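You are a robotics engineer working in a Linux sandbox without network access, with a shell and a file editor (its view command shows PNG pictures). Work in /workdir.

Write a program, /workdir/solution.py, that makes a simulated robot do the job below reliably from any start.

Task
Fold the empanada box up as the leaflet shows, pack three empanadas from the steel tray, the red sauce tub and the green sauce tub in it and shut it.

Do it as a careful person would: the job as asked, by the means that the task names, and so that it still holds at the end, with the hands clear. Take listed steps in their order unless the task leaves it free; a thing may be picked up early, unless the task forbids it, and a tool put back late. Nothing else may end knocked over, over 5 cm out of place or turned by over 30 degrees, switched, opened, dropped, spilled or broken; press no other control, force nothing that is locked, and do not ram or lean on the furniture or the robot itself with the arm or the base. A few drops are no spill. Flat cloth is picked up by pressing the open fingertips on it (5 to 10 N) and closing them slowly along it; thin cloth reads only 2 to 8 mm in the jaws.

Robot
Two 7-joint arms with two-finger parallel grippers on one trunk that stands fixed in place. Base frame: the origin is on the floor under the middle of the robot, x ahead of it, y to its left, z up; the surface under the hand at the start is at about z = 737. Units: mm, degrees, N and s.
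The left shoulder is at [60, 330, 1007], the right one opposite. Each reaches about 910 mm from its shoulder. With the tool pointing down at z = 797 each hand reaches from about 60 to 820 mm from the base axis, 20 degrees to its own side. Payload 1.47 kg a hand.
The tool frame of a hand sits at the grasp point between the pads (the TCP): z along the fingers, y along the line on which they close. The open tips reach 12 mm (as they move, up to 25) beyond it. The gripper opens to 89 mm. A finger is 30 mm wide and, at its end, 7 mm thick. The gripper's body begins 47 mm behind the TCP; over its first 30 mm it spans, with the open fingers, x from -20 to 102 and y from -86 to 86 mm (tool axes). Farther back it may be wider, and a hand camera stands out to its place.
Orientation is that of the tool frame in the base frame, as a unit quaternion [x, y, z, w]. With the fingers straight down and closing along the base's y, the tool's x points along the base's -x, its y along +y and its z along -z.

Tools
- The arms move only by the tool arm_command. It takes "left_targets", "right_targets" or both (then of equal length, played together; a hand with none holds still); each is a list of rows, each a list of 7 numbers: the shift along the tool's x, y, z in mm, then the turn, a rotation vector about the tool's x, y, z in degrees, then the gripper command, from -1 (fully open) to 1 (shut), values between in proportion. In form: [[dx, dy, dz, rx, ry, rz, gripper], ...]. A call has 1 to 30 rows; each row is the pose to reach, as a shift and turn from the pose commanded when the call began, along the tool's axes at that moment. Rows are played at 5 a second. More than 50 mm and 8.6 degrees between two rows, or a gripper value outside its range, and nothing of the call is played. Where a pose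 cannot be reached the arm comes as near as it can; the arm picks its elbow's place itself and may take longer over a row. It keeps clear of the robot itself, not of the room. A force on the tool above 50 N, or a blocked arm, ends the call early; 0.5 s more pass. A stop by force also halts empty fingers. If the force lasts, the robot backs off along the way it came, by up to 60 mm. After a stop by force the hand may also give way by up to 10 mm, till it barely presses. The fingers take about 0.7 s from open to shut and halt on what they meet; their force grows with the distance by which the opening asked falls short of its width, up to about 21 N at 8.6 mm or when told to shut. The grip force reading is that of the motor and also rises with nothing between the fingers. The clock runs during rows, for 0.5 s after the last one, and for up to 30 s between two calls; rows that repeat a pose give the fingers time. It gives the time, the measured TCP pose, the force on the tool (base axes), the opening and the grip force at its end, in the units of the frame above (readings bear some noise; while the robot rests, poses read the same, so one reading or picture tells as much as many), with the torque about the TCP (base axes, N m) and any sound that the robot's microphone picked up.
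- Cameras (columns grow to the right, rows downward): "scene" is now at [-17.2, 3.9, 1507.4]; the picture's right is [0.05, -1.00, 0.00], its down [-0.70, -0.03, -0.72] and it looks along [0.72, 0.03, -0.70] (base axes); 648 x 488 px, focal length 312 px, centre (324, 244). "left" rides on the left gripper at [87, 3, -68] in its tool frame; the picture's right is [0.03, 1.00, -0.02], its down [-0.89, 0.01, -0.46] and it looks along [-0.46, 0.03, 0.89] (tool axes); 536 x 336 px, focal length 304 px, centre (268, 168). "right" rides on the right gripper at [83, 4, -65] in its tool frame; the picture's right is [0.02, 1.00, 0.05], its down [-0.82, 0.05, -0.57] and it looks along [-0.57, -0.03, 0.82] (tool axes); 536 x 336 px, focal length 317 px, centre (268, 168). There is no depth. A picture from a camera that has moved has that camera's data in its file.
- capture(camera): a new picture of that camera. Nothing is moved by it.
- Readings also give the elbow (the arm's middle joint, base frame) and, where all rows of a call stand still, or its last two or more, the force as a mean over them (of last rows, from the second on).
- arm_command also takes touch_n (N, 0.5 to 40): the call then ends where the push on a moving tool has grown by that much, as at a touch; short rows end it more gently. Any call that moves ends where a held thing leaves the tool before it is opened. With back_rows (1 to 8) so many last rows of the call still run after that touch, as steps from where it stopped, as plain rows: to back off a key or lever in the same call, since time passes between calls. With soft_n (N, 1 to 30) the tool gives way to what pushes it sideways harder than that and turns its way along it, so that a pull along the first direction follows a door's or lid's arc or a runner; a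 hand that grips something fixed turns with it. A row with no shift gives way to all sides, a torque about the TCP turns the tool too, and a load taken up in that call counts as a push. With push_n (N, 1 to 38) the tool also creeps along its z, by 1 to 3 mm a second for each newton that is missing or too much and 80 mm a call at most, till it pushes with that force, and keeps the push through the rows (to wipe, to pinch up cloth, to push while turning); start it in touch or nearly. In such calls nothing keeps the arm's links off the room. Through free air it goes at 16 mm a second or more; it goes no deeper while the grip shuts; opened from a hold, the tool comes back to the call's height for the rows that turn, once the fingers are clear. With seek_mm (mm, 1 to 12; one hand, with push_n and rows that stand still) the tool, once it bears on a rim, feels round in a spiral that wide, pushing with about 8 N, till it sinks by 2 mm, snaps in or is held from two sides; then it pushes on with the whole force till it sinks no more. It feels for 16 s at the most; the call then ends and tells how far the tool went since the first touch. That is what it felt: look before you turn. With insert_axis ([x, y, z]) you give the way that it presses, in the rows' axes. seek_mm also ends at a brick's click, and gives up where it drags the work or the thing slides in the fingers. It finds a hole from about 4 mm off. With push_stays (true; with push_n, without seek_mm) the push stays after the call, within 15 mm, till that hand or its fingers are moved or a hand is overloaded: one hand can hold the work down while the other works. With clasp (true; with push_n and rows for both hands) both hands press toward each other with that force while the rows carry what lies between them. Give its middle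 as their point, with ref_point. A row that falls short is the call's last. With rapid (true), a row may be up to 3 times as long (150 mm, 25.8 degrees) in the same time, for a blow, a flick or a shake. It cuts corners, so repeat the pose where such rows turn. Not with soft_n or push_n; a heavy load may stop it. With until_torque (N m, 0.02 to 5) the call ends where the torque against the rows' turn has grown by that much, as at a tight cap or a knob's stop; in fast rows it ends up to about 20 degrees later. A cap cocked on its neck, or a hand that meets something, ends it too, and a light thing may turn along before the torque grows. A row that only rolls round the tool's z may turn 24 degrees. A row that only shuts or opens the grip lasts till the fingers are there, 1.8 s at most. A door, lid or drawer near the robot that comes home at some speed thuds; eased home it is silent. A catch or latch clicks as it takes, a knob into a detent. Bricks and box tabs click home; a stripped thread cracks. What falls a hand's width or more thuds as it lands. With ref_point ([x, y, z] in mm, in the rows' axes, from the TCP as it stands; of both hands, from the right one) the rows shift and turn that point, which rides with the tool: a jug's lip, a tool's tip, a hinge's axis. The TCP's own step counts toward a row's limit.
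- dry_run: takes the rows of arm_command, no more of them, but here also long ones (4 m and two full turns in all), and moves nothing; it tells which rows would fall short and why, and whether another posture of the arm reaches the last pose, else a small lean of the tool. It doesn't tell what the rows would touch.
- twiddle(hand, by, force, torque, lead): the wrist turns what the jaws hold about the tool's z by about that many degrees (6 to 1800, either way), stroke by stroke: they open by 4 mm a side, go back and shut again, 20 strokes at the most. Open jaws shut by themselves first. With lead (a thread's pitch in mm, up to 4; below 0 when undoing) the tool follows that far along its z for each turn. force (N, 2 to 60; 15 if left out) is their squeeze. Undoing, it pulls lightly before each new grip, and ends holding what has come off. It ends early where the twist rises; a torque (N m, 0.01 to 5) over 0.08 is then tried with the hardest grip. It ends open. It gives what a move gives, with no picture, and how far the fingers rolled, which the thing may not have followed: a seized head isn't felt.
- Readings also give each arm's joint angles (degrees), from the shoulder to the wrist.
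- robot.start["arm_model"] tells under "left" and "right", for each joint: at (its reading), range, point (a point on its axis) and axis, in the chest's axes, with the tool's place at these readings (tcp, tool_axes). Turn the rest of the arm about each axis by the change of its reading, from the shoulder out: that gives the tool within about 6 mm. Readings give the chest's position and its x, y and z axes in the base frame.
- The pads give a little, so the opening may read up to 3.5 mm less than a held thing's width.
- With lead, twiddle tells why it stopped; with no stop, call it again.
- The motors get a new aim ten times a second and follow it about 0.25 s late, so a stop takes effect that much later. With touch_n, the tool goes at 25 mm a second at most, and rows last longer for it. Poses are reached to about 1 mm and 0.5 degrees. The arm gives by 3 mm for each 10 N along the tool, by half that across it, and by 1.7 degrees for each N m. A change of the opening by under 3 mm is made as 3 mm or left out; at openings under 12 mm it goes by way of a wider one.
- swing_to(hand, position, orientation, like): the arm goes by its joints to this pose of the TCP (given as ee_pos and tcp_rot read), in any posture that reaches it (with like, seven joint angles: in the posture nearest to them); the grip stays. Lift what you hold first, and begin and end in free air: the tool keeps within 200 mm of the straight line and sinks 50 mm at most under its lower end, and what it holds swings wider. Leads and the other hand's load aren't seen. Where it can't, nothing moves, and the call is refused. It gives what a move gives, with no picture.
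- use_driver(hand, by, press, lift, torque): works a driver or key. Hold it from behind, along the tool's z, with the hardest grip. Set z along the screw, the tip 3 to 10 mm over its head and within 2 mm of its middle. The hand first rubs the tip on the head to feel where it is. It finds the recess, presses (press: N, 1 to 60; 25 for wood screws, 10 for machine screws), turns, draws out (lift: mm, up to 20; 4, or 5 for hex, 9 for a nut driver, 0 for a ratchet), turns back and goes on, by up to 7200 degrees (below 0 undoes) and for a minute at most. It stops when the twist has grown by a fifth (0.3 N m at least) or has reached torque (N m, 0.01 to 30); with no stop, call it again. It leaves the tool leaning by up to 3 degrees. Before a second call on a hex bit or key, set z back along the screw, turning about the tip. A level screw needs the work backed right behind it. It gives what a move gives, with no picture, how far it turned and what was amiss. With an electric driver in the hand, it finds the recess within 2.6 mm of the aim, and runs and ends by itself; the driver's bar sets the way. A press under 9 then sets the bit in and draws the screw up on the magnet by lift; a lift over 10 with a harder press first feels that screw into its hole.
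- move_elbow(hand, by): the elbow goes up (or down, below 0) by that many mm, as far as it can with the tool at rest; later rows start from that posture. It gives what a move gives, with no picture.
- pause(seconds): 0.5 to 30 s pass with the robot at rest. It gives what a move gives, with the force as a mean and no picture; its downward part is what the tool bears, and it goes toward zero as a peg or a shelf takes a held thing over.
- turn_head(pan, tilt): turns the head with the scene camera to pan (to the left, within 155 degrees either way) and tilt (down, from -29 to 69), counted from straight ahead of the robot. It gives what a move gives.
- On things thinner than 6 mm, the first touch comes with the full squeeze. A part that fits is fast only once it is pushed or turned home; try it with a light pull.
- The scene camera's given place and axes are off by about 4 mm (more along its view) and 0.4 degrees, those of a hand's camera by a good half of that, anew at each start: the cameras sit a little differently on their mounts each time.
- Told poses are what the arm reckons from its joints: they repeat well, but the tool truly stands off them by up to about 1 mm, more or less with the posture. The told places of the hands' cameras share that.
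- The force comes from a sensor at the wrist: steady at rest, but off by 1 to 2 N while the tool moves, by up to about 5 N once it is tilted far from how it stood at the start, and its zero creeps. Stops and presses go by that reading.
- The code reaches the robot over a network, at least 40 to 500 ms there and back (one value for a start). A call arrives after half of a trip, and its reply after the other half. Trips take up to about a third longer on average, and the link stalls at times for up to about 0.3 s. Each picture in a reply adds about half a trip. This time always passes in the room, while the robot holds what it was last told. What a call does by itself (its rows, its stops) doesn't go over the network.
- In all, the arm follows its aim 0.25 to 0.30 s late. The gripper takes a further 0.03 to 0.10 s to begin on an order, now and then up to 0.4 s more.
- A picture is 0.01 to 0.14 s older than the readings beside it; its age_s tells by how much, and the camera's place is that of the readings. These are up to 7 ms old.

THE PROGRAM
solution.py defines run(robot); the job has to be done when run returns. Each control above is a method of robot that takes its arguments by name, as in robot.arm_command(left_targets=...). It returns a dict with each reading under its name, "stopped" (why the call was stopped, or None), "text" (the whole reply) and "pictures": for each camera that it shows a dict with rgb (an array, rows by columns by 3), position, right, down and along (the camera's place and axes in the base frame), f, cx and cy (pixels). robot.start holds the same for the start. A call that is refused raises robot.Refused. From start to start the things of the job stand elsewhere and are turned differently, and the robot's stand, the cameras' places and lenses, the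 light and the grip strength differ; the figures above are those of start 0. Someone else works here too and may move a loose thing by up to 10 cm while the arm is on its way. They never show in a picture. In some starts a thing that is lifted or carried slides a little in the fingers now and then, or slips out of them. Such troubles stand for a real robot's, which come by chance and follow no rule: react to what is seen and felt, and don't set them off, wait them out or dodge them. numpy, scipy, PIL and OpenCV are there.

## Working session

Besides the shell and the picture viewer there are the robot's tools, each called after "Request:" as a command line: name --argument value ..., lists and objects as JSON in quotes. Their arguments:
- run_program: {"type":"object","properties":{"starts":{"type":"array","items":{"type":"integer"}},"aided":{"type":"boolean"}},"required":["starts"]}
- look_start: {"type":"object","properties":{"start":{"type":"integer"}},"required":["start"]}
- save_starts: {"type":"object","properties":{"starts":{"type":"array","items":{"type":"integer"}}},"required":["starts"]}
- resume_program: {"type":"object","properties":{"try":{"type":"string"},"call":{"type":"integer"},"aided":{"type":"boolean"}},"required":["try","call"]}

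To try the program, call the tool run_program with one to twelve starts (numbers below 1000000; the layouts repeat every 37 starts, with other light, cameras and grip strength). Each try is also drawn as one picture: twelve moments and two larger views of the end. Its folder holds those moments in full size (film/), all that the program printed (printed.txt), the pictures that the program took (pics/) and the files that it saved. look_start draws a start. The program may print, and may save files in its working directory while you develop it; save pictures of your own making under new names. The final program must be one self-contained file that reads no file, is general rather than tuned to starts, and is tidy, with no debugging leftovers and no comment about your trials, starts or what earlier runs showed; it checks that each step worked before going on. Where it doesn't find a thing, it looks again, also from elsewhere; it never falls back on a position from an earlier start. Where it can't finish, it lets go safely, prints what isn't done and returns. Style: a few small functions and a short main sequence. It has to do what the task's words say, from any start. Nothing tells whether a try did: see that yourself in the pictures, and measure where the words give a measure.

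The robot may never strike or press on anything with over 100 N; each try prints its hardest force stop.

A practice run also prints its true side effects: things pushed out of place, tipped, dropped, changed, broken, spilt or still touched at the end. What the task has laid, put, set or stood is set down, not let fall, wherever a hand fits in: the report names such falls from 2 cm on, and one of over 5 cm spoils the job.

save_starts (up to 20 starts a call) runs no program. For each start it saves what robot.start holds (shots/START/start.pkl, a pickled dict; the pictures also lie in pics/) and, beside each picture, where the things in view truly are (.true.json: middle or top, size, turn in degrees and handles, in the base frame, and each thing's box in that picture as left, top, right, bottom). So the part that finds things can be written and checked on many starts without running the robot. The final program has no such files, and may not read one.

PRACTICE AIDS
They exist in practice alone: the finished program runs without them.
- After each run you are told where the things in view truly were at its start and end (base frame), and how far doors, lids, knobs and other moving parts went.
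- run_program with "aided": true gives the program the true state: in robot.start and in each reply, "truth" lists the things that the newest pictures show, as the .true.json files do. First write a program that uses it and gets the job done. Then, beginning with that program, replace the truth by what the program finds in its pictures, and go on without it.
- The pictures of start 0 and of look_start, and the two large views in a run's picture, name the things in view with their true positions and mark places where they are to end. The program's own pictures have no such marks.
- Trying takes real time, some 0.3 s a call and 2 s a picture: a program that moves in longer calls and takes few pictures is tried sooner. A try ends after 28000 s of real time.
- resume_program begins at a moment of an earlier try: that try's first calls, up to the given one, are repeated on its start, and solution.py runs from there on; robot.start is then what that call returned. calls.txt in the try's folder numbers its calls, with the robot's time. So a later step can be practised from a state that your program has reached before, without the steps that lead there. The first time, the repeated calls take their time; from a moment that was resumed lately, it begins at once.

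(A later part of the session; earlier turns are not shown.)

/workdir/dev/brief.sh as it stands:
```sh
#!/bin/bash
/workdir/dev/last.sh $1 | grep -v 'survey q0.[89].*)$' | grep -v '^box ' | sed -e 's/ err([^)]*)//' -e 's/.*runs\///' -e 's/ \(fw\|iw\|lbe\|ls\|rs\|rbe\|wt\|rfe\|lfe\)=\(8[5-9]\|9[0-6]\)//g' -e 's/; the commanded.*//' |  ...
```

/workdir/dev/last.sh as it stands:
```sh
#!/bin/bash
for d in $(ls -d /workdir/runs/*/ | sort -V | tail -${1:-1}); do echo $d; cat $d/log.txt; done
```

Request:
run_program --starts '[12,13,14,15,16,17,18,19,20,21,22,23]' --aided true

```text
start 12: the program ran to its end; ended at 1053 s after 479 calls; force stops 0; side effects: none; picture: runs/076_start12/film.png
truly, at the start (base frame, mm): empanada box middle [468.0, 253.0, 738.0], turned -14.0 degrees; empanada middle [548.0, -89.0, 757.0], turned 106.0 degrees; empanada box inside top [468.0, 254.0, 739.0], turned -14.0 degrees; empanada middle [479.0, -102.0, 757.0], turned 106.0 degrees; empanada middle [404.0, -92.0, 757.0], turned 90.0 degrees; sauce tub middle [631.0, -104.0, 757.0], turned -174.0 degrees; sauce tub middle [592.0, -17.0, 757.0], turned -134.0 degrees; steel tray middle [509.0, -95.0, 744.0], turned 104.0 degrees; empanada box front wall middle [439.0, 133.0, 738.0], turned to -0.0 degrees (shut 90.0, open 0.0); empanada box wall top middle [432.0, 104.0, 738.0], turned to -0.0 degrees (shut 90.0, open 0.0); empanada box left side middle [338.0, 284.0, 738.0], turned to 0.0 degrees (shut 90.0, open 0.0); empanada box left front ear middle [309.0, 166.0, 738.0], turned to -0.0 degrees (shut 90.0, open 0.0); empanada box inner wall middle [425.0, 75.0, 738.0], turned to -0.0 degrees (shut 90.0, open 0.0); empanada box right side middle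 [598.0, 221.0, 738.0], turned to 0.0 degrees (shut 90.0, open 0.0); empanada box right front ear middle [569.0, 103.0, 738.0], turned to -0.0 degrees (shut 90.0, open 0.0); empanada box back wall middle [496.0, 372.0, 738.0], turned to -0.0 degrees (shut 90.0, open 0.0)
truly, at the end (base frame, mm): empanada box middle [385.0, 129.0, 738.0], turned -2.0 degrees; empanada middle [444.0, 105.0, 755.0], turned 86.0 degrees; empanada box inside top [385.0, 130.0, 739.0], turned -2.0 degrees; empanada middle [318.0, 109.0, 755.0], turned -95.0 degrees; empanada middle [389.0, 183.0, 755.0], turned 172.0 degrees; sauce tub middle [378.0, 130.0, 755.0], turned -46.0 degrees
truly, parts that move: empanada box front wall turns from 90 (shut) to 0 (open) degrees: -0 at the start, -10 to 90.5 on the way, 89.5 at the end; empanada box wall top turns from 90 (shut) to 0 (open) degrees: -0 at the start, -3.4 to 97.8 on the way, 86 at the end; empanada box left side turns from 90 (shut) to 0 (open) degrees: 0 at the start, 0 to 152.3 on the way, 90.2 at the end; empanada box left front ear turns from 90 (shut) to 0 (open) degrees: -0 at the start, -37.1 to 149.7 on the way, 89.6 at the end; empanada box inner wall turns from 90 (shut) to 0 (open) degrees: -0 at the start, -2.8 to 105.9 on the way, 93.3 at the end; empanada box right side turns from 90 (shut) to 0 (open) degrees: 0 at the start, 0 to 144.3 on the way, 89.9 at the end; empanada box right front ear turns from 90 (shut) to 0 (open) degrees: -0 at the start, -4.5 to 146.5 on the way, 89.6 at the end; empanada box back wall turns from 90 (shut) to 0 (open) degrees: -0 at the start, -4.1 to 90.5 on the way, 87.9 at the end

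start 13: the program ran to its end; ended at 406 s after 194 calls; force stops 0; side effects: none; picture: runs/076_start13/film.png
truly, at the start (base frame, mm): empanada box middle [588.0, 263.0, 733.0], turned 13.0 degrees; empanada middle [600.0, -169.0, 750.0], turned 43.0 degrees; empanada box inside top [588.0, 265.0, 734.0], turned 13.0 degrees; empanada middle [516.0, -65.0, 750.0], turned 44.0 degrees; empanada middle [567.0, -107.0, 750.0], turned 43.0 degrees; sauce tub middle [671.0, -198.0, 752.0], turned 99.0 degrees; sauce tub middle [607.0, -253.0, 752.0], turned 167.0 degrees; empanada box front wall middle [617.0, 141.0, 733.0], turned to -0.0 degrees (shut 90.0, open 0.0); empanada box left side middle [454.0, 231.0, 733.0], turned to 0.0 degrees (shut 90.0, open 0.0); empanada box wall top middle [623.0, 114.0, 733.0], turned to -0.0 degrees (shut 90.0, open 0.0); empanada box left front ear middle [484.0, 107.0, 733.0], turned to -0.0 degrees (shut 90.0, open 0.0); empanada box inner wall middle [630.0, 87.0, 733.0], turned to -0.0 degrees (shut 90.0, open 0.0); empanada box back wall middle [559.0, 386.0, 733.0], turned to -0.0 degrees (shut 90.0, open 0.0); empanada box right side middle [722.0, 295.0, 733.0], turned to 0.0 degrees (shut 90.0, open 0.0); empanada box right front ear middle [752.0, 170.0, 733.0], turned to -0.0 degrees (shut 90.0, open 0.0); empanada box left back ear middle [425.0, 353.0, 733.0], turned to 0.0 degrees (shut 90.0, open 0.0)
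truly, at the end (base frame, mm): empanada box middle [494.0, 261.0, 733.0], turned 10.0 degrees; empanada middle [600.0, -169.0, 750.0], turned 43.0 degrees; empanada box inside top [494.0, 263.0, 734.0], turned 10.0 degrees; empanada middle [516.0, -65.0, 750.0], turned 44.0 degrees; empanada middle [567.0, -107.0, 750.0], turned 43.0 degrees; sauce tub middle [671.0, -198.0, 752.0], turned 99.0 degrees; sauce tub middle [607.0, -253.0, 752.0], turned 167.0 degrees; empanada box lid flap middle [433.0, 622.0, 734.0], turned to 1.3 degrees (shut 90.0, open 0.0); empanada box lid middle [452.0, 505.0, 733.0], turned to 0.1 degrees (shut 90.0, open 0.0); empanada box left lid wing middle [324.0, 487.0, 733.0], turned to 0.0 degrees (shut 90.0, open 0.0); empanada box left back ear middle [356.0, 364.0, 758.0], turned to -12.4 degrees (shut 90.0, open 0.0); empanada box back wall middle [473.0, 385.0, 733.0], turned to -0.1 degrees (shut 90.0, open 0.0); empanada box right lid wing middle [579.0, 531.0, 733.0], turned to 0.2 degrees (shut 90.0, open 0.0); empanada box right back ear middle [587.0, 404.0, 758.0], turned to -1.3 degrees (shut 90.0, open 0.0)
truly, parts that move: empanada box front wall turns from 90 (shut) to 0 (open) degrees: -0 at the start, -10.5 to 1 on the way, 0.8 at the end; empanada box left side turns from 90 (shut) to 0 (open) degrees: 0 at the start, 0 to 149.7 on the way, 87.9 at the end; empanada box wall top turns from 90 (shut) to 0 (open) degrees: -0 at the start, -4.4 to 0.1 on the way, 0 at the end; empanada box left front ear turns from 90 (shut) to 0 (open) degrees: -0 at the start, -27.7 to 149.4 on the way, 88.2 at the end; empanada box inner wall turns from 90 (shut) to 0 (open) degrees: -0 at the start, -3.7 to -0 on the way, -0.1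 at the end; empanada box back wall turns from 90 (shut) to 0 (open) degrees: -0 at the start, -1.1 to 10 on the way, -0.1 at the end; empanada box right side turns from 90 (shut) to 0 (open) degrees: 0 at the start, -0.1 to 143.9 on the way, 85 at the end; empanada box right front ear turns from 90 (shut) to 0 (open) degrees: -0 at the start, -4 to 0.3 on the way, 0 at the end

start 14: the program ran to its end; ended at 1321 s after 613 calls; force stops 3, the hardest at 73 N; side effects: none; picture: runs/076_start14/film.png
truly, at the start (base frame, mm): empanada box middle [463.0, 44.0, 744.0], turned 20.0 degrees; empanada middle [504.0, -318.0, 761.0], turned -108.0 degrees; empanada box inside top [463.0, 45.0, 745.0], turned 20.0 degrees; empanada middle [561.0, -390.0, 761.0], turned -125.0 degrees; empanada middle [439.0, -283.0, 761.0], turned -121.0 degrees; sauce tub middle [373.0, -239.0, 761.0], turned -168.0 degrees; sauce tub middle [352.0, -328.0, 761.0], turned 146.0 degrees; empanada box front wall middle [504.0, -66.0, 744.0], turned to -0.0 degrees (shut 90.0, open 0.0); empanada box wall top middle [514.0, -92.0, 744.0], turned to -0.0 degrees (shut 90.0, open 0.0); empanada box left side middle [332.0, -5.0, 744.0], turned to 0.0 degrees (shut 90.0, open 0.0); empanada box back wall middle [422.0, 154.0, 744.0], turned to -0.0 degrees (shut 90.0, open 0.0); empanada box right side middle [595.0, 93.0, 744.0], turned to 0.0 degrees (shut 90.0, open 0.0); empanada box inner wall middle [523.0, -117.0, 744.0], turned to -0.0 degrees (shut 90.0, open 0.0); empanada box left front ear middle [375.0, -118.0, 744.0], turned to -0.0 degrees (shut 90.0, open 0.0); steel tray middle [470.0, -324.0, 749.0], turned -117.0 degrees; empanada box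 right front ear middle [637.0, -21.0, 744.0], turned to -0.0 degrees (shut 90.0, open 0.0)
truly, at the end (base frame, mm): empanada box middle [427.0, -42.0, 744.0], turned -6.0 degrees; empanada middle [499.0, -66.0, 759.0], turned 82.0 degrees; empanada box inside top [427.0, -41.0, 745.0], turned -6.0 degrees; empanada middle [355.0, -50.0, 759.0], turned -98.0 degrees; empanada middle [435.0, 16.0, 759.0], turned 168.0 degrees; sauce tub middle [407.0, -86.0, 759.0], turned -86.0 degrees; sauce tub middle [443.0, -44.0, 759.0], turned -131.0 degrees; steel tray middle [470.0, -324.0, 749.0], turned -117.0 degrees
truly, parts that move: empanada box front wall turns from 90 (shut) to 0 (open) degrees: -0 at the start, -10.8 to 90.5 on the way, 89.5 at the end; empanada box wall top turns from 90 (shut) to 0 (open) degrees: -0 at the start, -4.8 to 97.8 on the way, 86.1 at the end; empanada box left side turns from 90 (shut) to 0 (open) degrees: 0 at the start, 0 to 149.8 on the way, 89 at the end; empanada box back wall turns from 90 (shut) to 0 (open) degrees: -0 at the start, -0.8 to 90.5 on the way, 63.2 at the end; empanada box right side turns from 90 (shut) to 0 (open) degrees: 0 at the start, 0 to 144.2 on the way, 90 at the end; empanada box inner wall turns from 90 (shut) to 0 (open) degrees: -0 at the start, -4.1 to 105.3 on the way, 93.1 at the end; empanada box left front ear turns from 90 (shut) to 0 (open) degrees: -0 at the start, -27.7 to 147.4 on the way, 89.6 at the end; empanada box right front ear turns from 90 (shut) to 0 (open) degrees: -0 at the start, -3.5 to 145.3 on the way, 89.6 at the end

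start 15: the program ran to its end; ended at 1588 s after 767 calls; force stops 3, the hardest at 86 N; side effects: none; picture: runs/076_start15/film.png
truly, at the start (base frame, mm): empanada box middle [534.0, 117.0, 733.0], turned 15.0 degrees; empanada middle [500.0, -245.0, 751.0], turned 92.0 degrees; empanada box inside top [533.0, 118.0, 734.0], turned 15.0 degrees; empanada middle [428.0, -256.0, 751.0], turned 82.0 degrees; empanada middle [356.0, -230.0, 751.0], turned 77.0 degrees; sauce tub middle [571.0, -262.0, 752.0], turned -70.0 degrees; sauce tub middle [571.0, -205.0, 752.0], turned -94.0 degrees; empanada box left side middle [417.0, 85.0, 733.0], turned to 0.0 degrees (shut 90.0, open 0.0); empanada box left front ear middle [450.0, -35.0, 733.0], turned to -0.0 degrees (shut 90.0, open 0.0); empanada box front wall middle [566.0, -3.0, 733.0], turned to -0.0 degrees (shut 90.0, open 0.0); empanada box left back ear middle [385.0, 205.0, 733.0], turned to 0.0 degrees (shut 90.0, open 0.0); empanada box wall top middle [573.0, -29.0, 733.0], turned to -0.0 degrees (shut 90.0, open 0.0); empanada box back wall middle [501.0, 237.0, 733.0], turned to -0.0 degrees (shut 90.0, open 0.0); empanada box inner wall middle [580.0, -55.0, 733.0], turned to -0.0 degrees (shut 90.0, open 0.0); steel tray middle [471.0, -249.0, 738.0], turned 88.0 degrees; empanada box right side middle [651.0, 148.0, 733.0], turned to 0.0 degrees (shut 90.0, open 0.0)
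truly, at the end (base frame, mm): empanada box middle [405.0, -54.0, 733.0], turned -10.0 degrees; empanada middle [347.0, -67.0, 749.0], turned -102.0 degrees; empanada box inside top [405.0, -52.0, 734.0], turned -10.0 degrees; empanada middle [452.0, -85.0, 749.0], turned 77.0 degrees; empanada middle [418.0, 12.0, 749.0], turned 167.0 degrees; sauce tub middle [393.0, -105.0, 750.0], turned -53.0 degrees; sauce tub middle [406.0, -45.0, 750.0], turned -14.0 degrees
truly, parts that move: empanada box left side turns from 90 (shut) to 0 (open) degrees: 0 at the start, 0 to 149.6 on the way, 88.9 at the end; empanada box left front ear turns from 90 (shut) to 0 (open) degrees: -0 at the start, -27.7 to 147.2 on the way, 89.6 at the end; empanada box front wall turns from 90 (shut) to 0 (open) degrees: -0 at the start, -9.8 to 90.5 on the way, 89.4 at the end; empanada box left back ear turns from 90 (shut) to 0 (open) degrees: 0 at the start, -27.7 to 151.2 on the way, 89.5 at the end; empanada box wall top turns from 90 (shut) to 0 (open) degrees: -0 at the start, -4.6 to 90 on the way, 86 at the end; empanada box back wall turns from 90 (shut) to 0 (open) degrees: -0 at the start, -3.9 to 90.7 on the way, 60.3 at the end; empanada box inner wall turns from 90 (shut) to 0 (open) degrees: -0 at the start, -3.9 to 104.3 on the way, 93.2 at the end; empanada box right side turns from 90 (shut) to 0 (open) degrees: 0 at the start, 0 to 142.7 on the way, 90 at the end

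start 16: the program ran to its end; ended at 972 s after 481 calls; force stops 0; side effects: none; picture: runs/076_start16/film.png
truly, at the start (base frame, mm): empanada box middle [450.0, 147.0, 737.0], turned -20.0 degrees; empanada middle [567.0, -183.0, 754.0], turned -84.0 degrees; empanada box inside top [450.0, 148.0, 738.0], turned -20.0 degrees; empanada middle [495.0, -191.0, 754.0], turned -72.0 degrees; empanada middle [419.0, -200.0, 754.0], turned -89.0 degrees; sauce tub middle [350.0, -243.0, 755.0], turned 167.0 degrees; sauce tub middle [344.0, -169.0, 755.0], turned -134.0 degrees; steel tray middle [458.0, -187.0, 742.0], turned -83.0 degrees; empanada box front wall middle [407.0, 26.0, 737.0], turned to -0.0 degrees (shut 90.0, open 0.0); empanada box left side middle [317.0, 195.0, 737.0], turned to 0.0 degrees (shut 90.0, open 0.0); empanada box back wall middle [493.0, 268.0, 737.0], turned to -0.0 degrees (shut 90.0, open 0.0); empanada box wall top middle [397.0, 0.0, 737.0], turned to -0.0 degrees (shut 90.0, open 0.0); empanada box right side middle [583.0, 99.0, 737.0], turned to 0.0 degrees (shut 90.0, open 0.0); empanada box inner wall middle [388.0, -27.0, 737.0], turned to 0.0 degrees (shut 90.0, open 0.0); empanada box left front ear middle [273.0, 71.0, 737.0], turned to -0.0 degrees (shut 90.0, open 0.0); empanada box right front ear middle [539.0, -24.0, 737.0], turned to -0.0 degrees (shut 90.0, open 0.0)
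truly, at the end (base frame, mm): empanada box middle [378.0, 74.0, 737.0], turned -1.0 degrees; empanada middle [448.0, 42.0, 752.0], turned 87.0 degrees; empanada box inside top [378.0, 75.0, 738.0], turned -1.0 degrees; empanada middle [309.0, 47.0, 752.0], turned -92.0 degrees; empanada middle [380.0, 135.0, 752.0], turned 176.0 degrees
truly, parts that move: empanada box front wall turns from 90 (shut) to 0 (open) degrees: -0 at the start, -10.6 to 90.5 on the way, 89.5 at the end; empanada box left side turns from 90 (shut) to 0 (open) degrees: 0 at the start, 0 to 149.9 on the way, 90.1 at the end; empanada box back wall turns from 90 (shut) to 0 (open) degrees: -0 at the start, -4.2 to 90.5 on the way, 87.7 at the end; empanada box wall top turns from 90 (shut) to 0 (open) degrees: -0 at the start, -4.3 to 95.9 on the way, 86.8 at the end; empanada box right side turns from 90 (shut) to 0 (open) degrees: 0 at the start, 0 to 144.2 on the way, 90.2 at the end; empanada box inner wall turns from 90 (shut) to 0 (open) degrees: 0 at the start, -3.7 to 103.2 on the way, 92.4 at the end; empanada box left front ear turns from 90 (shut) to 0 (open) degrees: -0 at the start, -27.7 to 147.1 on the way, 89.6 at the end; empanada box right front ear turns from 90 (shut) to 0 (open) degrees: -0 at the start, -3.9 to 143.6 on the way, 89.6 at the end

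start 17: the program ran to its end; ended at 36 s after 21 calls; force stops 0; side effects: none; picture: runs/076_start17/film.png
truly, at the start (base frame, mm): empanada box middle [441.0, 255.0, 742.0], turned 2.0 degrees; empanada middle [612.0, -102.0, 759.0], turned 167.0 degrees; empanada box inside top [441.0, 256.0, 743.0], turned 2.0 degrees; empanada middle [620.0, -36.0, 759.0], turned -179.0 degrees; empanada middle [615.0, -180.0, 759.0], turned -173.0 degrees; sauce tub middle [568.0, -229.0, 761.0], turned -109.0 degrees; sauce tub middle [670.0, -235.0, 761.0], turned 99.0 degrees; empanada box front wall middle [446.0, 125.0, 742.0], turned to -0.0 degrees (shut 90.0, open 0.0); empanada box wall top middle [448.0, 96.0, 742.0], turned to -0.0 degrees (shut 90.0, open 0.0); empanada box inner wall middle [449.0, 67.0, 742.0], turned to -0.0 degrees (shut 90.0, open 0.0); empanada box left side middle [297.0, 248.0, 742.0], turned to 0.0 degrees (shut 90.0, open 0.0); empanada box left front ear middle [303.0, 116.0, 742.0], turned to -0.0 degrees (shut 90.0, open 0.0); steel tray middle [620.0, -128.0, 747.0], turned -1.0 degrees; empanada box right side middle [585.0, 261.0, 742.0], turned to 0.0 degrees (shut 90.0, open 0.0); empanada box right front ear middle [590.0, 129.0, 742.0], turned to -0.0 degrees (shut 90.0, open 0.0); empanada box back wall middle [435.0, 384.0, 742.0], turned to -0.0 degrees (shut 90.0, open 0.0)
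truly, at the end (base frame, mm): empanada box middle [441.0, 255.0, 742.0], turned 2.0 degrees; empanada middle [612.0, -102.0, 759.0], turned 167.0 degrees; empanada box inside top [441.0, 256.0, 743.0], turned 2.0 degrees; empanada middle [620.0, -36.0, 759.0], turned -179.0 degrees; empanada middle [615.0, -180.0, 759.0], turned -173.0 degrees; sauce tub middle [568.0, -229.0, 761.0], turned -109.0 degrees; sauce tub middle [670.0, -235.0, 761.0], turned 99.0 degrees; empanada box lid middle [430.0, 510.0, 742.0], turned to 0.0 degrees (shut 90.0, open 0.0); empanada box lid flap middle [424.0, 632.0, 742.0], turned to 0.0 degrees (shut 90.0, open 0.0); empanada box left lid wing middle [294.0, 508.0, 742.0], turned to 0.0 degrees (shut 90.0, open 0.0); empanada box right lid wing middle [565.0, 520.0, 742.0], turned to 0.0 degrees (shut 90.0, open 0.0); empanada box back wall middle [435.0, 384.0, 742.0], turned to -0.0 degrees (shut 90.0, open 0.0); empanada box left back ear middle [292.0, 377.0, 742.0], turned to 0.0 degrees (shut 90.0, open 0.0)
truly, parts that move: empanada box front wall turns from 90 (shut) to 0 (open) degrees: -0 at the start, -0 to -0 on the way, -0 at the end; empanada box wall top turns from 90 (shut) to 0 (open) degrees: -0 at the start, -0 to -0 on the way, -0 at the end; empanada box inner wall turns from 90 (shut) to 0 (open) degrees: -0 at the start, -0 to -0 on the way, -0 at the end; empanada box left side turns from 90 (shut) to 0 (open) degrees: 0 at the start, 0 to 0 on the way, 0 at the end; empanada box left front ear turns from 90 (shut) to 0 (open) degrees: -0 at the start, -0 to -0 on the way, -0 at the end; empanada box right side turns from 90 (shut) to 0 (open) degrees: 0 at the start, 0 to 0 on the way, 0 at the end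; empanada box right front ear turns from 90 (shut) to 0 (open) degrees: -0 at the start, -0 to -0 on the way, -0 at the end; empanada box back wall turns from 90 (shut) to 0 (open) degrees: -0 at the start, -0 to -0 on the way, -0 at the end

start 18: the program ran to its end; ended at 1024 s after 506 calls; force stops 0; side effects: eb empanada2 broken; picture: runs/076_start18/film.png
truly, at the start (base frame, mm): empanada box middle [418.0, 229.0, 744.0], turned -23.0 degrees; empanada middle [593.0, -36.0, 763.0], turned -142.0 degrees; empanada box inside top [419.0, 230.0, 745.0], turned -23.0 degrees; empanada middle [593.0, -184.0, 763.0], turned -176.0 degrees; empanada middle [594.0, -112.0, 763.0], turned 11.0 degrees; sauce tub middle [657.0, -226.0, 763.0], turned -58.0 degrees; sauce tub middle [586.0, -262.0, 763.0], turned -158.0 degrees; steel tray middle [602.0, -135.0, 749.0], turned 11.0 degrees; empanada box front wall middle [369.0, 115.0, 744.0], turned to -0.0 degrees (shut 90.0, open 0.0); empanada box right side middle [538.0, 177.0, 744.0], turned to 0.0 degrees (shut 90.0, open 0.0); empanada box wall top middle [356.0, 86.0, 744.0], turned to -0.0 degrees (shut 90.0, open 0.0); empanada box right front ear middle [490.0, 67.0, 744.0], turned to -0.0 degrees (shut 90.0, open 0.0); empanada box inner wall middle [344.0, 57.0, 744.0], turned to -0.0 degrees (shut 90.0, open 0.0); empanada box left side middle [299.0, 281.0, 744.0], turned to 0.0 degrees (shut 90.0, open 0.0); empanada box back wall middle [467.0, 343.0, 744.0], turned to -0.0 degrees (shut 90.0, open 0.0); empanada box left front ear middle [251.0, 170.0, 744.0], turned to -0.0 degrees (shut 90.0, open 0.0)
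truly, at the end (base frame, mm): empanada box middle [406.0, 123.0, 744.0], turned 9.0 degrees; empanada box inside top [406.0, 124.0, 745.0], turned 9.0 degrees; empanada middle [399.0, 177.0, 761.0], turned -173.0 degrees
truly, parts that move: empanada box front wall turns from 90 (shut) to 0 (open) degrees: -0 at the start, -8.5 to 90.4 on the way, 89.6 at the end; empanada box right side turns from 90 (shut) to 0 (open) degrees: 0 at the start, 0 to 144.3 on the way, 90 at the end; empanada box wall top turns from 90 (shut) to 0 (open) degrees: -0 at the start, -2.8 to 95.3 on the way, 85.9 at the end; empanada box right front ear turns from 90 (shut) to 0 (open) degrees: -0 at the start, -5.4 to 146.2 on the way, 89.6 at the end; empanada box inner wall turns from 90 (shut) to 0 (open) degrees: -0 at the start, -2.2 to 105 on the way, 93.4 at the end; empanada box left side turns from 90 (shut) to 0 (open) degrees: 0 at the start, 0 to 154.8 on the way, 90.4 at the end; empanada box back wall turns from 90 (shut) to 0 (open) degrees: -0 at the start, -4.3 to 90.4 on the way, 88 at the end; empanada box left front ear turns from 90 (shut) to 0 (open) degrees: -0 at the start, -47.4 to 146.4 on the way, 89.6 at the end

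start 19: the program ran to its end; ended at 340 s after 174 calls; force stops 0; side effects: none; picture: runs/076_start19/film.png
truly, at the start (base frame, mm): empanada box middle [400.0, 228.0, 738.0], turned -4.0 degrees; empanada middle [372.0, -198.0, 756.0], turned 91.0 degrees; empanada box inside top [400.0, 229.0, 739.0], turned -4.0 degrees; empanada middle [303.0, -181.0, 756.0], turned 107.0 degrees; empanada middle [440.0, -194.0, 756.0], turned 97.0 degrees; sauce tub middle [513.0, -206.0, 757.0], turned 139.0 degrees; sauce tub middle [502.0, -125.0, 757.0], turned 49.0 degrees; empanada box front wall middle [392.0, 108.0, 738.0], turned to -0.0 degrees (shut 90.0, open 0.0); empanada box wall top middle [389.0, 77.0, 738.0], turned to -0.0 degrees (shut 90.0, open 0.0); empanada box right front ear middle [534.0, 99.0, 738.0], turned to -0.0 degrees (shut 90.0, open 0.0); empanada box inner wall middle [387.0, 46.0, 738.0], turned to -0.0 degrees (shut 90.0, open 0.0); empanada box right side middle [543.0, 218.0, 738.0], turned to 0.0 degrees (shut 90.0, open 0.0); steel tray middle [402.0, -195.0, 743.0], turned 95.0 degrees; empanada box left front ear middle [249.0, 119.0, 738.0], turned to -0.0 degrees (shut 90.0, open 0.0); empanada box left side middle [257.0, 238.0, 738.0], turned to 0.0 degrees (shut 90.0, open 0.0); empanada box back wall middle [409.0, 348.0, 738.0], turned to -0.0 degrees (shut 90.0, open 0.0)
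truly, at the end (base frame, mm): empanada box middle [359.0, 353.0, 738.0], turned -2.0 degrees; empanada middle [372.0, -198.0, 756.0], turned 91.0 degrees; empanada box inside top [359.0, 355.0, 739.0], turned -2.0 degrees; empanada middle [303.0, -181.0, 756.0], turned 107.0 degrees; empanada middle [440.0, -194.0, 756.0], turned 97.0 degrees; sauce tub middle [513.0, -206.0, 757.0], turned 139.0 degrees; sauce tub middle [502.0, -125.0, 757.0], turned 49.0 degrees; empanada box lid middle [369.0, 590.0, 739.0], turned to -0.0 degrees (shut 90.0, open 0.0); empanada box back wall middle [364.0, 473.0, 739.0], turned to 0.0 degrees (shut 90.0, open 0.0); empanada box right lid wing middle [503.0, 588.0, 739.0], turned to 0.0 degrees (shut 90.0, open 0.0); empanada box lid flap middle [374.0, 702.0, 739.0], turned to 0.0 degrees (shut 90.0, open 0.0); empanada box right back ear middle [507.0, 465.0, 739.0], turned to 0.0 degrees (shut 90.0, open 0.0); empanada box left lid wing middle [235.0, 599.0, 739.0], turned to 0.0 degrees (shut 90.0, open 0.0); empanada box left back ear middle [222.0, 477.0, 739.0], turned to 0.0 degrees (shut 90.0, open 0.0); empanada box right side middle [503.0, 348.0, 739.0], turned to 0.0 degrees (shut 90.0, open 0.0)
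truly, parts that move: empanada box front wall turns from 90 (shut) to 0 (open) degrees: -0 at the start, -0 to -0 on the way, 0 at the end; empanada box wall top turns from 90 (shut) to 0 (open) degrees: -0 at the start, -0 to 0.1 on the way, 0.1 at the end; empanada box right front ear turns from 90 (shut) to 0 (open) degrees: -0 at the start, -0 to -0 on the way, 0 at the end; empanada box inner wall turns from 90 (shut) to 0 (open) degrees: -0 at the start, -0 to -0 on the way, -0 at the end; empanada box right side turns from 90 (shut) to 0 (open) degrees: 0 at the start, 0 to 0 on the way, 0 at the end; empanada box left front ear turns from 90 (shut) to 0 (open) degrees: -0 at the start, -0 to -0 on the way, 0 at the end; empanada box left side turns from 90 (shut) to 0 (open) degrees: 0 at the start, 0 to 0 on the way, 0 at the end; empanada box back wall turns from 90 (shut) to 0 (open) degrees: -0 at the start, -0 to -0 on the way, 0 at the end

start 20: the program ran to its end; ended at 1095 s after 497 calls; force stops 0; side effects: none; picture: runs/076_start20/film.png
truly, at the start (base frame, mm): empanada box middle [483.0, 111.0, 734.0], turned 28.0 degrees; empanada middle [479.0, -207.0, 753.0], turned 131.0 degrees; empanada box inside top [482.0, 112.0, 735.0], turned 28.0 degrees; empanada middle [440.0, -304.0, 753.0], turned 137.0 degrees; empanada middle [386.0, -347.0, 752.0], turned 135.0 degrees; sauce tub middle [571.0, -194.0, 753.0], turned -35.0 degrees; sauce tub middle [507.0, -139.0, 753.0], turned 149.0 degrees; empanada box left side middle [366.0, 49.0, 734.0], turned to 0.0 degrees (shut 90.0, open 0.0); empanada box front wall middle [540.0, 2.0, 734.0], turned to -0.0 degrees (shut 90.0, open 0.0); empanada box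 left front ear middle [423.0, -57.0, 734.0], turned to 0.0 degrees (shut 90.0, open 0.0); empanada box wall top middle [554.0, -25.0, 734.0], turned to -0.0 degrees (shut 90.0, open 0.0); steel tray middle [462.0, -255.0, 740.0], turned 141.0 degrees; empanada box inner wall middle [568.0, -51.0, 734.0], turned to -0.0 degrees (shut 90.0, open 0.0); empanada box back wall middle [426.0, 219.0, 734.0], turned to 0.0 degrees (shut 90.0, open 0.0); empanada box left back ear middle [310.0, 157.0, 734.0], turned to 0.0 degrees (shut 90.0, open 0.0); empanada box right side middle [600.0, 172.0, 734.0], turned to -0.0 degrees (shut 90.0, open 0.0)
truly, at the end (base frame, mm): empanada box middle [423.0, 72.0, 734.0], turned -2.0 degrees; empanada middle [483.0, 46.0, 750.0], turned 86.0 degrees; empanada box inside top [423.0, 73.0, 735.0], turned -2.0 degrees; sauce tub middle [410.0, 20.0, 749.0], turned 53.0 degrees; sauce tub middle [424.0, 72.0, 749.0], turned -123.0 degrees
truly, parts that move: empanada box left side turns from 90 (shut) to 0 (open) degrees: 0 at the start, 0 to 152.9 on the way, 90.2 at the end; empanada box front wall turns from 90 (shut) to 0 (open) degrees: -0 at the start, -10.6 to 90.4 on the way, 89.5 at the end; empanada box left front ear turns from 90 (shut) to 0 (open) degrees: 0 at the start, -39.5 to 145.2 on the way, 89.6 at the end; empanada box wall top turns from 90 (shut) to 0 (open) degrees: -0 at the start, -3.6 to 94.8 on the way, 86.7 at the end; empanada box inner wall turns from 90 (shut) to 0 (open) degrees: -0 at the start, -2.9 to 101.2 on the way, 92.5 at the end; empanada box back wall turns from 90 (shut) to 0 (open) degrees: 0 at the start, -1.5 to 90.5 on the way, 87.9 at the end; empanada box left back ear turns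 from 90 (shut) to 0 (open) degrees: 0 at the start, -39.4 to 151.4 on the way, 89.5 at the end; empanada box right side turns from 90 (shut) to 0 (open) degrees: -0 at the start, -0 to 144.2 on the way, 89.8 at the end

start 21: the program ran to its end; ended at 963 s after 498 calls; force stops 0; side effects: none; picture: runs/076_start21/film.png
truly, at the start (base frame, mm): empanada box middle [563.0, 199.0, 746.0], turned 7.0 degrees; empanada middle [438.0, -213.0, 764.0], turned 118.0 degrees; empanada box inside top [563.0, 200.0, 747.0], turned 7.0 degrees; empanada middle [498.0, -176.0, 764.0], turned 114.0 degrees; empanada middle [556.0, -119.0, 764.0], turned 137.0 degrees; sauce tub middle [593.0, -61.0, 764.0], turned -136.0 degrees; sauce tub middle [637.0, -114.0, 764.0], turned 139.0 degrees; steel tray middle [527.0, -155.0, 752.0], turned 121.0 degrees; empanada box left side middle [440.0, 183.0, 746.0], turned to 0.0 degrees (shut 90.0, open 0.0); empanada box left front ear middle [456.0, 57.0, 746.0], turned to -0.0 degrees (shut 90.0, open 0.0); empanada box inner wall middle [586.0, 21.0, 746.0], turned to -0.0 degrees (shut 90.0, open 0.0); empanada box wall top middle [582.0, 47.0, 746.0], turned to -0.0 degrees (shut 90.0, open 0.0); empanada box left back ear middle [425.0, 307.0, 746.0], turned to 0.0 degrees (shut 90.0, open 0.0); empanada box front wall middle [579.0, 74.0, 746.0], turned to -0.0 degrees (shut 90.0, open 0.0); empanada box back wall middle [547.0, 324.0, 746.0], turned to 0.0 degrees (shut 90.0, open 0.0)
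truly, at the end (base frame, mm): empanada box middle [480.0, 162.0, 746.0], turned -4.0 degrees; empanada box inside top [480.0, 163.0, 747.0], turned -4.0 degrees; sauce tub middle [476.0, 104.0, 762.0], turned -50.0 degrees
truly, parts that move: empanada box left side turns from 90 (shut) to 0 (open) degrees: 0 at the start, 0 to 149.7 on the way, 90.1 at the end; empanada box left front ear turns from 90 (shut) to 0 (open) degrees: -0 at the start, -27.7 to 145.6 on the way, 89.6 at the end; empanada box inner wall turns from 90 (shut) to 0 (open) degrees: -0 at the start, -4.2 to 103.9 on the way, 92.9 at the end; empanada box wall top turns from 90 (shut) to 0 (open) degrees: -0 at the start, -4.8 to 95.3 on the way, 86.2 at the end; empanada box left back ear turns from 90 (shut) to 0 (open) degrees: 0 at the start, -27.7 to 149.8 on the way, 89.5 at the end; empanada box front wall turns from 90 (shut) to 0 (open) degrees: -0 at the start, -10.2 to 90.5 on the way, 89.4 at the end; empanada box back wall turns from 90 (shut) to 0 (open) degrees: 0 at the start, -0.9 to 90.5 on the way, 87.6 at the end; empanada box left lid wing turns from 90 (shut) to 0 (open) degrees: 0 at the start, 0 to 145.7 on the way, 88 at the end

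start 22: the program ran to its end; ended at 960 s after 484 calls; force stops 0; side effects: none; picture: runs/076_start22/film.png
truly, at the start (base frame, mm): empanada box middle [419.0, 198.0, 739.0], turned 21.0 degrees; empanada middle [539.0, -232.0, 755.0], turned -93.0 degrees; empanada box inside top [419.0, 199.0, 740.0], turned 21.0 degrees; empanada middle [475.0, -207.0, 755.0], turned -84.0 degrees; empanada middle [411.0, -243.0, 755.0], turned -101.0 degrees; sauce tub middle [343.0, -276.0, 756.0], turned -44.0 degrees; sauce tub middle [349.0, -181.0, 756.0], turned 91.0 degrees; empanada box wall top middle [473.0, 57.0, 739.0], turned to -0.0 degrees (shut 90.0, open 0.0); empanada box front wall middle [463.0, 84.0, 739.0], turned to -0.0 degrees (shut 90.0, open 0.0); empanada box inner wall middle [483.0, 31.0, 739.0], turned to -0.0 degrees (shut 90.0, open 0.0); empanada box left front ear middle [337.0, 35.0, 739.0], turned to -0.0 degrees (shut 90.0, open 0.0); empanada box right front ear middle [589.0, 132.0, 739.0], turned to -0.0 degrees (shut 90.0, open 0.0); empanada box left side middle [293.0, 150.0, 739.0], turned to 0.0 degrees (shut 90.0, open 0.0); empanada box right side middle [546.0, 246.0, 739.0], turned to 0.0 degrees (shut 90.0, open 0.0); box leaflet middle [747.0, 141.0, 870.0], turned -77.0 degrees; steel tray middle [447.0, -230.0, 743.0], turned -89.0 degrees
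truly, at the end (base frame, mm): empanada box middle [370.0, 74.0, 739.0], turned -1.0 degrees; empanada box inside top [370.0, 76.0, 740.0], turned -1.0 degrees
truly, parts that move: empanada box wall top turns from 90 (shut) to 0 (open) degrees: -0 at the start, -3.8 to 91.2 on the way, 87 at the end; empanada box front wall turns from 90 (shut) to 0 (open) degrees: -0 at the start, -7.8 to 90.5 on the way, 89.5 at the end; empanada box inner wall turns from 90 (shut) to 0 (open) degrees: -0 at the start, -3.2 to 100.5 on the way, 92.2 at the end; empanada box left front ear turns from 90 (shut) to 0 (open) degrees: -0 at the start, -27.7 to 148.2 on the way, 89.9 at the end; empanada box right front ear turns from 90 (shut) to 0 (open) degrees: -0 at the start, -5.6 to 145.8 on the way, 89.6 at the end; empanada box left side turns from 90 (shut) to 0 (open) degrees: 0 at the start, 0 to 150 on the way, 90.2 at the end; empanada box right side turns from 90 (shut) to 0 (open) degrees: 0 at the start, 0 to 144 on the way, 89.9 at the end; empanada box back wall turns from 90 (shut) to 0 (open) degrees: -0 at the start, -3.9 to 90.5 on the way, 87.8 at the end

start 23: the program ran to its end; ended at 1114 s after 501 calls; force stops 0; side effects: none; picture: runs/076_start23/film.png
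truly, at the start (base frame, mm): empanada box middle [528.0, 209.0, 739.0], turned -33.0 degrees; empanada middle [509.0, -93.0, 756.0], turned 83.0 degrees; empanada box inside top [529.0, 210.0, 740.0], turned -33.0 degrees; empanada middle [438.0, -124.0, 756.0], turned -113.0 degrees; empanada middle [570.0, -132.0, 756.0], turned 82.0 degrees; sauce tub middle [389.0, -34.0, 756.0], turned -115.0 degrees; sauce tub middle [357.0, -127.0, 756.0], turned 52.0 degrees; steel tray middle [476.0, -109.0, 744.0], turned -101.0 degrees; empanada box left front ear middle [354.0, 176.0, 739.0], turned to -0.0 degrees (shut 90.0, open 0.0); empanada box left side middle [421.0, 280.0, 739.0], turned to 0.0 degrees (shut 90.0, open 0.0); empanada box front wall middle [459.0, 104.0, 739.0], turned to -0.0 degrees (shut 90.0, open 0.0); empanada box wall top middle [442.0, 79.0, 739.0], turned to -0.0 degrees (shut 90.0, open 0.0); empanada box inner wall middle [426.0, 55.0, 739.0], turned to -0.0 degrees (shut 90.0, open 0.0); empanada box right front ear middle [566.0, 36.0, 739.0], turned to -0.0 degrees (shut 90.0, open 0.0); empanada box left back ear middle [491.0, 384.0, 739.0], turned to 0.0 degrees (shut 90.0, open 0.0); empanada box back wall middle [597.0, 315.0, 739.0], turned to -0.0 degrees (shut 90.0, open 0.0)
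truly, at the end (base frame, mm): empanada box middle [408.0, 154.0, 739.0], turned -13.0 degrees; empanada box inside top [408.0, 156.0, 740.0], turned -13.0 degrees
truly, parts that move: empanada box left front ear turns from 90 (shut) to 0 (open) degrees: -0 at the start, -31.3 to 147.7 on the way, 89.6 at the end; empanada box left side turns from 90 (shut) to 0 (open) degrees: 0 at the start, 0 to 151 on the way, 90 at the end; empanada box front wall turns from 90 (shut) to 0 (open) degrees: -0 at the start, -9.7 to 90.5 on the way, 89.5 at the end; empanada box wall top turns from 90 (shut) to 0 (open) degrees: -0 at the start, -3.7 to 87.9 on the way, 86 at the end; empanada box inner wall turns from 90 (shut) to 0 (open) degrees: -0 at the start, -3 to 104.3 on the way, 93.2 at the end; empanada box right front ear turns from 90 (shut) to 0 (open) degrees: -0 at the start, -4.5 to 145.7 on the way, 89.6 at the end; empanada box left back ear turns from 90 (shut) to 0 (open) degrees: 0 at the start, -31 to 150 on the way, 89.5 at the end; empanada box back wall turns from 90 (shut) to 0 (open) degrees: -0 at the start, -4.4 to 90.5 on the way, 87.9 at the end
```

```bash
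cd /workdir; dev/brief.sh 12 200 | grep -v 'survey q0.[89].* back=[34][0-9]/\(?\|[34][0-9]\)\( lid=[23][0-9]/[23][0-9]\)\?$' | grep -v 'back=[89][0-9]/8[78] lid=[89][0-9]/9[23]$'
```

```text
076_start12/
1032 #467 survey q0.97 at(385,129,-2) lid=88/93
1053 #479 look end box(385,129,738)y-2 t0 llw=88 l=93 lf=87 rlw=90
pinches 2.0 2.0 2.0 6.4 #157:2c 6.4 6.9 2.0 2.0 2.0 2.0 3N (0) 3N (1) 4N (1) 5N (6) 4N (-1)
076_start13/
#113 SHORT right fold_walls>fold>fold_ear>travel aim [700. 136. 772.] off [-12.  -1.  71.] 3.0 J [ 19.  83.  56.  22. -24.  69. -67.] wrist 739
PRINT the right hand could not go on: it fell short.
#132 SHORT right fold_walls>fold>fold_ear>travel aim [701. 136. 862.] off [-14.   2.   8.] 4.0 J [ 18.  86.  87.  21. -56.  75. -61.] wrist 742
PRINT the right hand could not go on: it fell short.
#151 SHORT right fold_walls>fold>fold_ear>travel aim [702. 137. 862.] off [-16.   0.   6.] 4.0 J [ 19.  86.  86.  19. -55.  75. -61.] wrist 743
PRINT the right hand could not go on: it fell short.
#170 SHORT right fold_walls>fold>fold_ear>travel aim [703. 138. 862.] off [-18.   3.   7.] 4.0 J [ 18.  86.  88.  20. -57.  75. -60.] wrist 744
PRINT the right hand could not go on: it fell short.
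PRINT The box is not folded, packed or shut: the far front ear did not stay folde
406 #194 look end box(494,261,733)y10 t0 fw=1 lbe=-12 lf=1 rbe=-1
pinches 1.9 1.9 1.9 1.9 1.9 1.9
076_start14/
#416 SHORT right look_closely>food_under>hover>travel aim [ 328. -259.  869.] off [ 13. -10.  17.] 2.0 J [-147.   57.  147.  177.  -44.   37.   26.] wrist 200
#440 SHORT right look_closely>food_under>hover>travel aim [ 304. -334.  869.] off [24. -1. 26.] 0.0 J [-166.   66.  156.  180.  -32.   43.   18.] wrist 170
1053 #476 r -0.6,-70.3,175.4 F -3.0,-5.4,7.1 g71 row 2 (right hand): the force on the tool passed its limit at 73 bw=72 box(428,50,744)y-8 t0 llw=80 l=49 lf=134 rlw=87
PRINT the right hand could not go on: stopped in row 2 (right hand): the force on
#479 SHORT left attempt>let_go>release>shift aim [439. 143. 809.] off [ 7. 14. -0.] 2.0 J [-70.  44.  76. 142. -18.  29.  11.] wrist 401
#483 LOST 5.0,8.5
1094 #500 survey q0.85 at(428,39,-8) lid=46/35 flap=56/73
1140 #516 r 0.2,-71.1,174.0 F -2.4,-2.2,2.0 g77 row 2 (right hand): the force on the tool passed its limit at 60 bw=88 box(431,29,744)y-8 t0 llw=78 l=40 lf=75 rlw=86
PRINT the right hand could not go on: stopped in row 2 (right hand): the force on
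#524 LOST 4.9,8.8
1185 #541 survey q0.88 at(429,0,-6) lid=41/34 flap=65/74
1232 #557 r 3.3,-71.4,171.4 F 0.1,-4.5,7.8 g77 row 2 (right hand): the force on the tool passed its limit at 62 bw=81 box(429,-18,744)y-7 t0 l=45 lf=77
PRINT the right hand could not go on: stopped in row 2 (right hand): the force on
#562 SHORT left __exit__>attempt>let_go>park aim [ 388.  559. 1117.] off [ 0. 12. -8.] 1.0 J [-130.   40.  121.  105.  -33.   97.   29.] wrist 536
#565 LOST 5.1,5.2,5.5
PRINT The box is not shut: the box was not found again.
1320 #613 look end box(427,-42,744)y-6 t0 llw=79 l=34 lf=74
pinches 1.9 1.9 1.9 6.5 #156:2c 6.7 6.5 1.9 1.9 1.9 1.9 1.9 1.9 3N (1) 4N (1) 5N (0) 12N (4) 9N (-0)
076_start15/
525 #215 survey q0.95 at(418,75,-10) lid=32/32
#305 take empanada room 22.7,14.1 tip 0.1,-3.0,17.6 row 10  -0.2,0.7,-0.7
PRINT a finger did not get down beside the empanada.
#359 take empanada room 7.5,53.0 tip -0.1,6.1,30.3 row 7 ( -0.5,0.5,-0.9
PRINT a finger did not get down beside the empanada.
#383 take empanada room 9.0,52.9 tip 0.3,5.8,23.2 row 10  -0.4,0.3,-0.2
PRINT a finger did not get down beside the empanada.
#407 take empanada room 14.5,52.9 tip 0.1,2.2,23.8 row 9 ( -0.3,0.2,-0.1
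PRINT a finger did not get down beside the empanada.
#431 take empanada room 16.9,52.9 tip -0.6,0.4,23.1 row 9 ( -0.2,0.5,-0.6
PRINT a finger did not get down beside the empanada.
#455 take empanada room 17.8,52.9 tip 0.1,-0.7,23.4 row 10  0.0,0.4,-0.8
PRINT a finger did not get down beside the empanada.
#506 SHORT right look_closely>food_under>hover>travel aim [ 297. -247.  865.] off [15. -1. 17.] 1.0 J [-145.   61.  154.  179.  -35.   43.   22.] wrist 188
#507 take empanada room 52.5,0.0 tip 0.6,-14.6,6.5 row 2 ( 0.2,0.7,-1.0
PRINT a finger did not get down beside the empanada.
#535 take empanada room 52.8,0.0 tip -1.0,-17.8,11.5 row 5 ( 0.1,0.7,-0.8
PRINT a finger did not get down beside the empanada.
1345 #652 r 1.5,-83.3,174.7 F -0.4,0.0,0.2 g71 row 2 (right hand): the force on the tool passed its limit at 68 bw=70 box(416,47,733)y-11 t0 llw=80 l=49 lf=111 rlw=87
PRINT the right hand could not go on: stopped in row 2 (right hand): the force on
#655 SHORT left attempt>let_go>release>shift aim [433. 150. 797.] off [10. 14.  2.] 3.0 J [-70.  46.  75. 143. -20.  29.   9.] wrist 398
#659 LOST 5.5,8.8
1387 #676 survey q0.88 at(410,16,-11) lid=36/32
1434 #692 r 1.6,-81.0,175.6 F -0.1,-0.5,-0.3 g67 row 2 (right hand): the force on the tool passed its limit at 76 bw=78 box(411,0,733)y-12 t0 llw=77 l=47 lf=120
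PRINT the right hand could not go on: stopped in row 2 (right hand): the force on
#696 SHORT left attempt>let_go>release>shift aim [432. 125. 857.] off [ 8. 14.  1.] 3.0 J [-74.  42.  87. 141. -12.  36.  10.] wrist 409
#700 LOST 5.2,8.9
1478 #717 survey q0.89 at(407,-24,-11) lid=34/32 flap=57/68
1525 #733 r 2.6,-80.5,179.0 F -0.0,-0.9,0.3 g70 row 2 (right hand): the force on the tool passed its limit at 86 bw=77 box(405,-43,733)y-12 t0 llw=76 lf=128
PRINT the right hand could not go on: stopped in row 2 (right hand): the force on
#738 SHORT left __exit__>attempt>let_go>park aim [ 388.  559. 1117.] off [  2.  19. -16.] 2.0 J [-129.   40.  119.  105.  -32.   96.   28.] wrist 536
#740 SHORT right __exit__>attempt>let_go>park aim [ 388. -559. 1117.] off [-2.  6. 15.] 2.0 J [-104.   65.  131.  100.  -55.  122.   51.] wrist 536
#741 LOST 5.2,9.1
1573 #758 survey q0.91 at(405,-54,-10) lid=38/32 flap=61/73
PRINT The box is not shut: the lid did not stay down.
1587 #767 look end box(405,-54,733)y-10 t0 l=32 lf=73
pinches 1.9 1.9 1.9 6.5 #154:2c 6.5 6.5 1.9 1.9 1.9 1.9 1.9 5N (0) 4N (1) 3N (1) 7N (-0) 6N (-0)
076_start16/
#397 SHORT right look_closely>food_under>hover>travel aim [ 296. -260.  864.] off [23. 10. 26.] 1.0 J [-146.   62.  154.  179.  -36.   42.   23.] wrist 172
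#421 SHORT right look_closely>food_under>hover>travel aim [ 295. -198.  864.] off [15. -2. 18.] 2.0 J [-134.   57.  150.  178.  -40.   37.   24.] wrist 193
955 #469 survey q0.97 at(378,74,-1) back=89/88 lid=89/93 nw=80/88
971 #481 look end bw=88 box(378,74,737)y-1 t0 llw=88 l=93 lf=87 rlw=88
pinches 1.9 1.9 1.9 6.4 #155:2c 6.4 6.4 1.9 1.9 1.9 1.9 6.7 5N (1) 4N (1) 4N (1) 12N (-1) 11N (-0)
076_start17/
PRINT The box is not folded, packed or shut: the blank was not found.
36 #21 look end box(441,255,742)y2 t0
pinches
076_start18/
718 #328 r 139.8,-333.9,26.9 F 0.1,-0.7,0.0 g51 row 2 (right hand): the held thing left the tool
723 #331 r 139.9,-333.9,27.2 F -0.1,-0.5,0.7 g50 row 2 (right hand): the held thing left the tool
727 #334 r 139.8,-334.2,27.5 F -0.6,-0.4,0.2 g49 row 2 (right hand): the held thing left the tool
728 #335 r 139.9,-334.6,27.7 F -0.1,-0.4,-1.1 g49 row 1 (right hand): the held thing left the tool
773 #364 r 151.1,-260.7,27.0 F 0.0,-0.5,0.3 g51 row 2 (right hand): the held thing left the tool
774 #365 r 150.8,-260.5,27.2 F -0.1,0.2,-0.8 g51 row 1 (right hand): the held thing left the tool
1024 #506 look end bw=88 box(406,123,744)y9 t0 l=93 lf=87
pinches 2.1 2.1 2.1 6.3 #170:2c 6.6 6.6 2.1 2.1 2.1 2.1 6.6 4N (-0) 5N (0) 3N (1) 8N (0) 8N (-0)
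076_start19/
#65 SHORT right fold_walls>fold>fold_near_side>shift aim [218. 293. 753.] off [ 1.  0. 18.] 0.0 J [  24.   76.   77.  101. -106.   70.   46.] wrist 551
PRINT the right hand could not go on: it fell short.
148 #69 l 6.3,65.6,48.8 F 0.1,0.1,0.0 g10 row 4 (left hand): the held thing left the tool
#94 SHORT right fold_walls>fold>fold_near_side>shift aim [216. 293. 753.] off [ 1. -1. 22.] 0.0 J [ 33.  56.  57. 101. -89.  51.  48.] wrist 551
PRINT the right hand could not go on: it fell short.
#122 SHORT right fold_walls>fold>fold_near_side>shift aim [214. 293. 753.] off [-1. -0. 28.] 0.0 J [ 29.  62.  65. 101. -94.  58.  48.] wrist 551
PRINT the right hand could not go on: it fell short.
#150 SHORT right fold_walls>fold>fold_near_side>shift aim [211. 293. 753.] off [ 0. -0. 29.] 0.0 J [ 27.  68.  71. 101. -99.  64.  47.] wrist 551
PRINT the right hand could not go on: it fell short.
PRINT The box is not folded, packed or shut: the near side did not stay folded.
340 #174 look end box(359,353,738)y-2 t0
pinches
076_start20/
#4 SHORT right run>measure_blank>look_for_blank>park aim [ 394. -539. 1109.] off [ 38. 116. -45.] 79.0 J [ 128. -102.  -24.  109.  -77.  156. -175.] wrist 526
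700 #281 survey q0.79 at(423,70,-2) lid=32/33
#350 SHORT right look_closely>food_under>hover>travel aim [ 331. -348.  864.] off [10. 10. 17.] 2.0 J [-160.   56.  148.  177.  -43.   39.   28.] wrist 200
#351 take empanada room 52.0,0.0 tip -1.3,-15.3,7.2 row 2 ( -0.2,0.4,4.5
PRINT a finger did not get down beside the empanada.
1094 #497 look end bw=88 box(423,72,734)y-2 t0 llw=89 l=93 lf=87 rlw=90
pinches 1.9 1.9 1.9 6.4 #154:2c 6.7 6.7 1.9 1.9 1.9 1.9 4N (0) 4N (1) 4N (-0) 9N (-0) 10N (0)
076_start21/
613 #279 survey q0.92 at(479,161,-4) lid=31/32
#322 take empanada room 15.0,51.9 tip -0.2,1.8,20.8 row 10  -0.3,-0.5,0.7
PRINT a finger did not get down beside the empanada.
947 #486 survey q0.98 at(480,162,-4) back=90/88 lid=88/93 nw=79/88
963 #498 look end bw=88 box(480,162,746)y-4 t0 llw=88 l=93 lf=87 rlw=88
pinches 2.0 2.0 2.0 6.4 #153:2c 6.4 6.4 2.0 2.0 2.0 2.0 3N (-0) 4N (1) 4N (0) 6N (-0) 5N (0)
076_start22/
320 #154 survey q0.62 at(429,161,-12) TILT1
945 #472 survey q0.96 at(370,74,-1) back=89/88 lid=88/93 nw=81/88
960 #484 look end bw=88 box(370,74,739)y-1 t0 llw=88 l=93 lf=87 rlw=88
pinches 2.0 2.0 2.0 6.4 #141:2c 6.8 6.8 2.0 2.0 2.0 2.0 2.0 6.8 3N (1) 3N (1) 3N (1) 6N (2) 6N (2)
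076_start23/
701 #282 survey q0.82 at(407,151,-13) front=81/90 lid=29/30
#291 take empanada room 34.9,33.7 tip -0.7,-0.4,24.3 row 8 ( -0.1,-0.6,0.0
PRINT a finger did not get down beside the empanada.
745 #306 survey q0.82 at(407,151,-13) front=81/90
777 #324 r 77.5,-234.3,28.2 F -0.0,-0.7,-0.1 g48 row 2 (right hand): the held thing left the tool
782 #327 r 77.1,-234.5,28.6 F -0.6,-1.0,2.4 g48 row 2 (right hand): the held thing left the tool
807 #340 survey q0.83 at(407,151,-13) front=81/90
865 #373 survey q0.83 at(407,151,-13) front=81/90
899 #394 r 205.7,-242.9,28.3 F 0.3,-0.3,0.6 g48 row 2 (right hand): the held thing left the tool
926 #408 survey q0.82 at(407,151,-13) front=81/90
968 #433 survey q0.79 at(407,151,-13) front=81/90
1113 #501 look end bw=88 box(408,154,739)y-13 t0 l=93 lf=87
pinches 2.0 2.0 2.0 6.5 #155:2c 6.5 6.5 2.0 2.0 2.0 2.0 3N (-0) 4N (0) 4N (0) 9N (-0) 10N (0)
```

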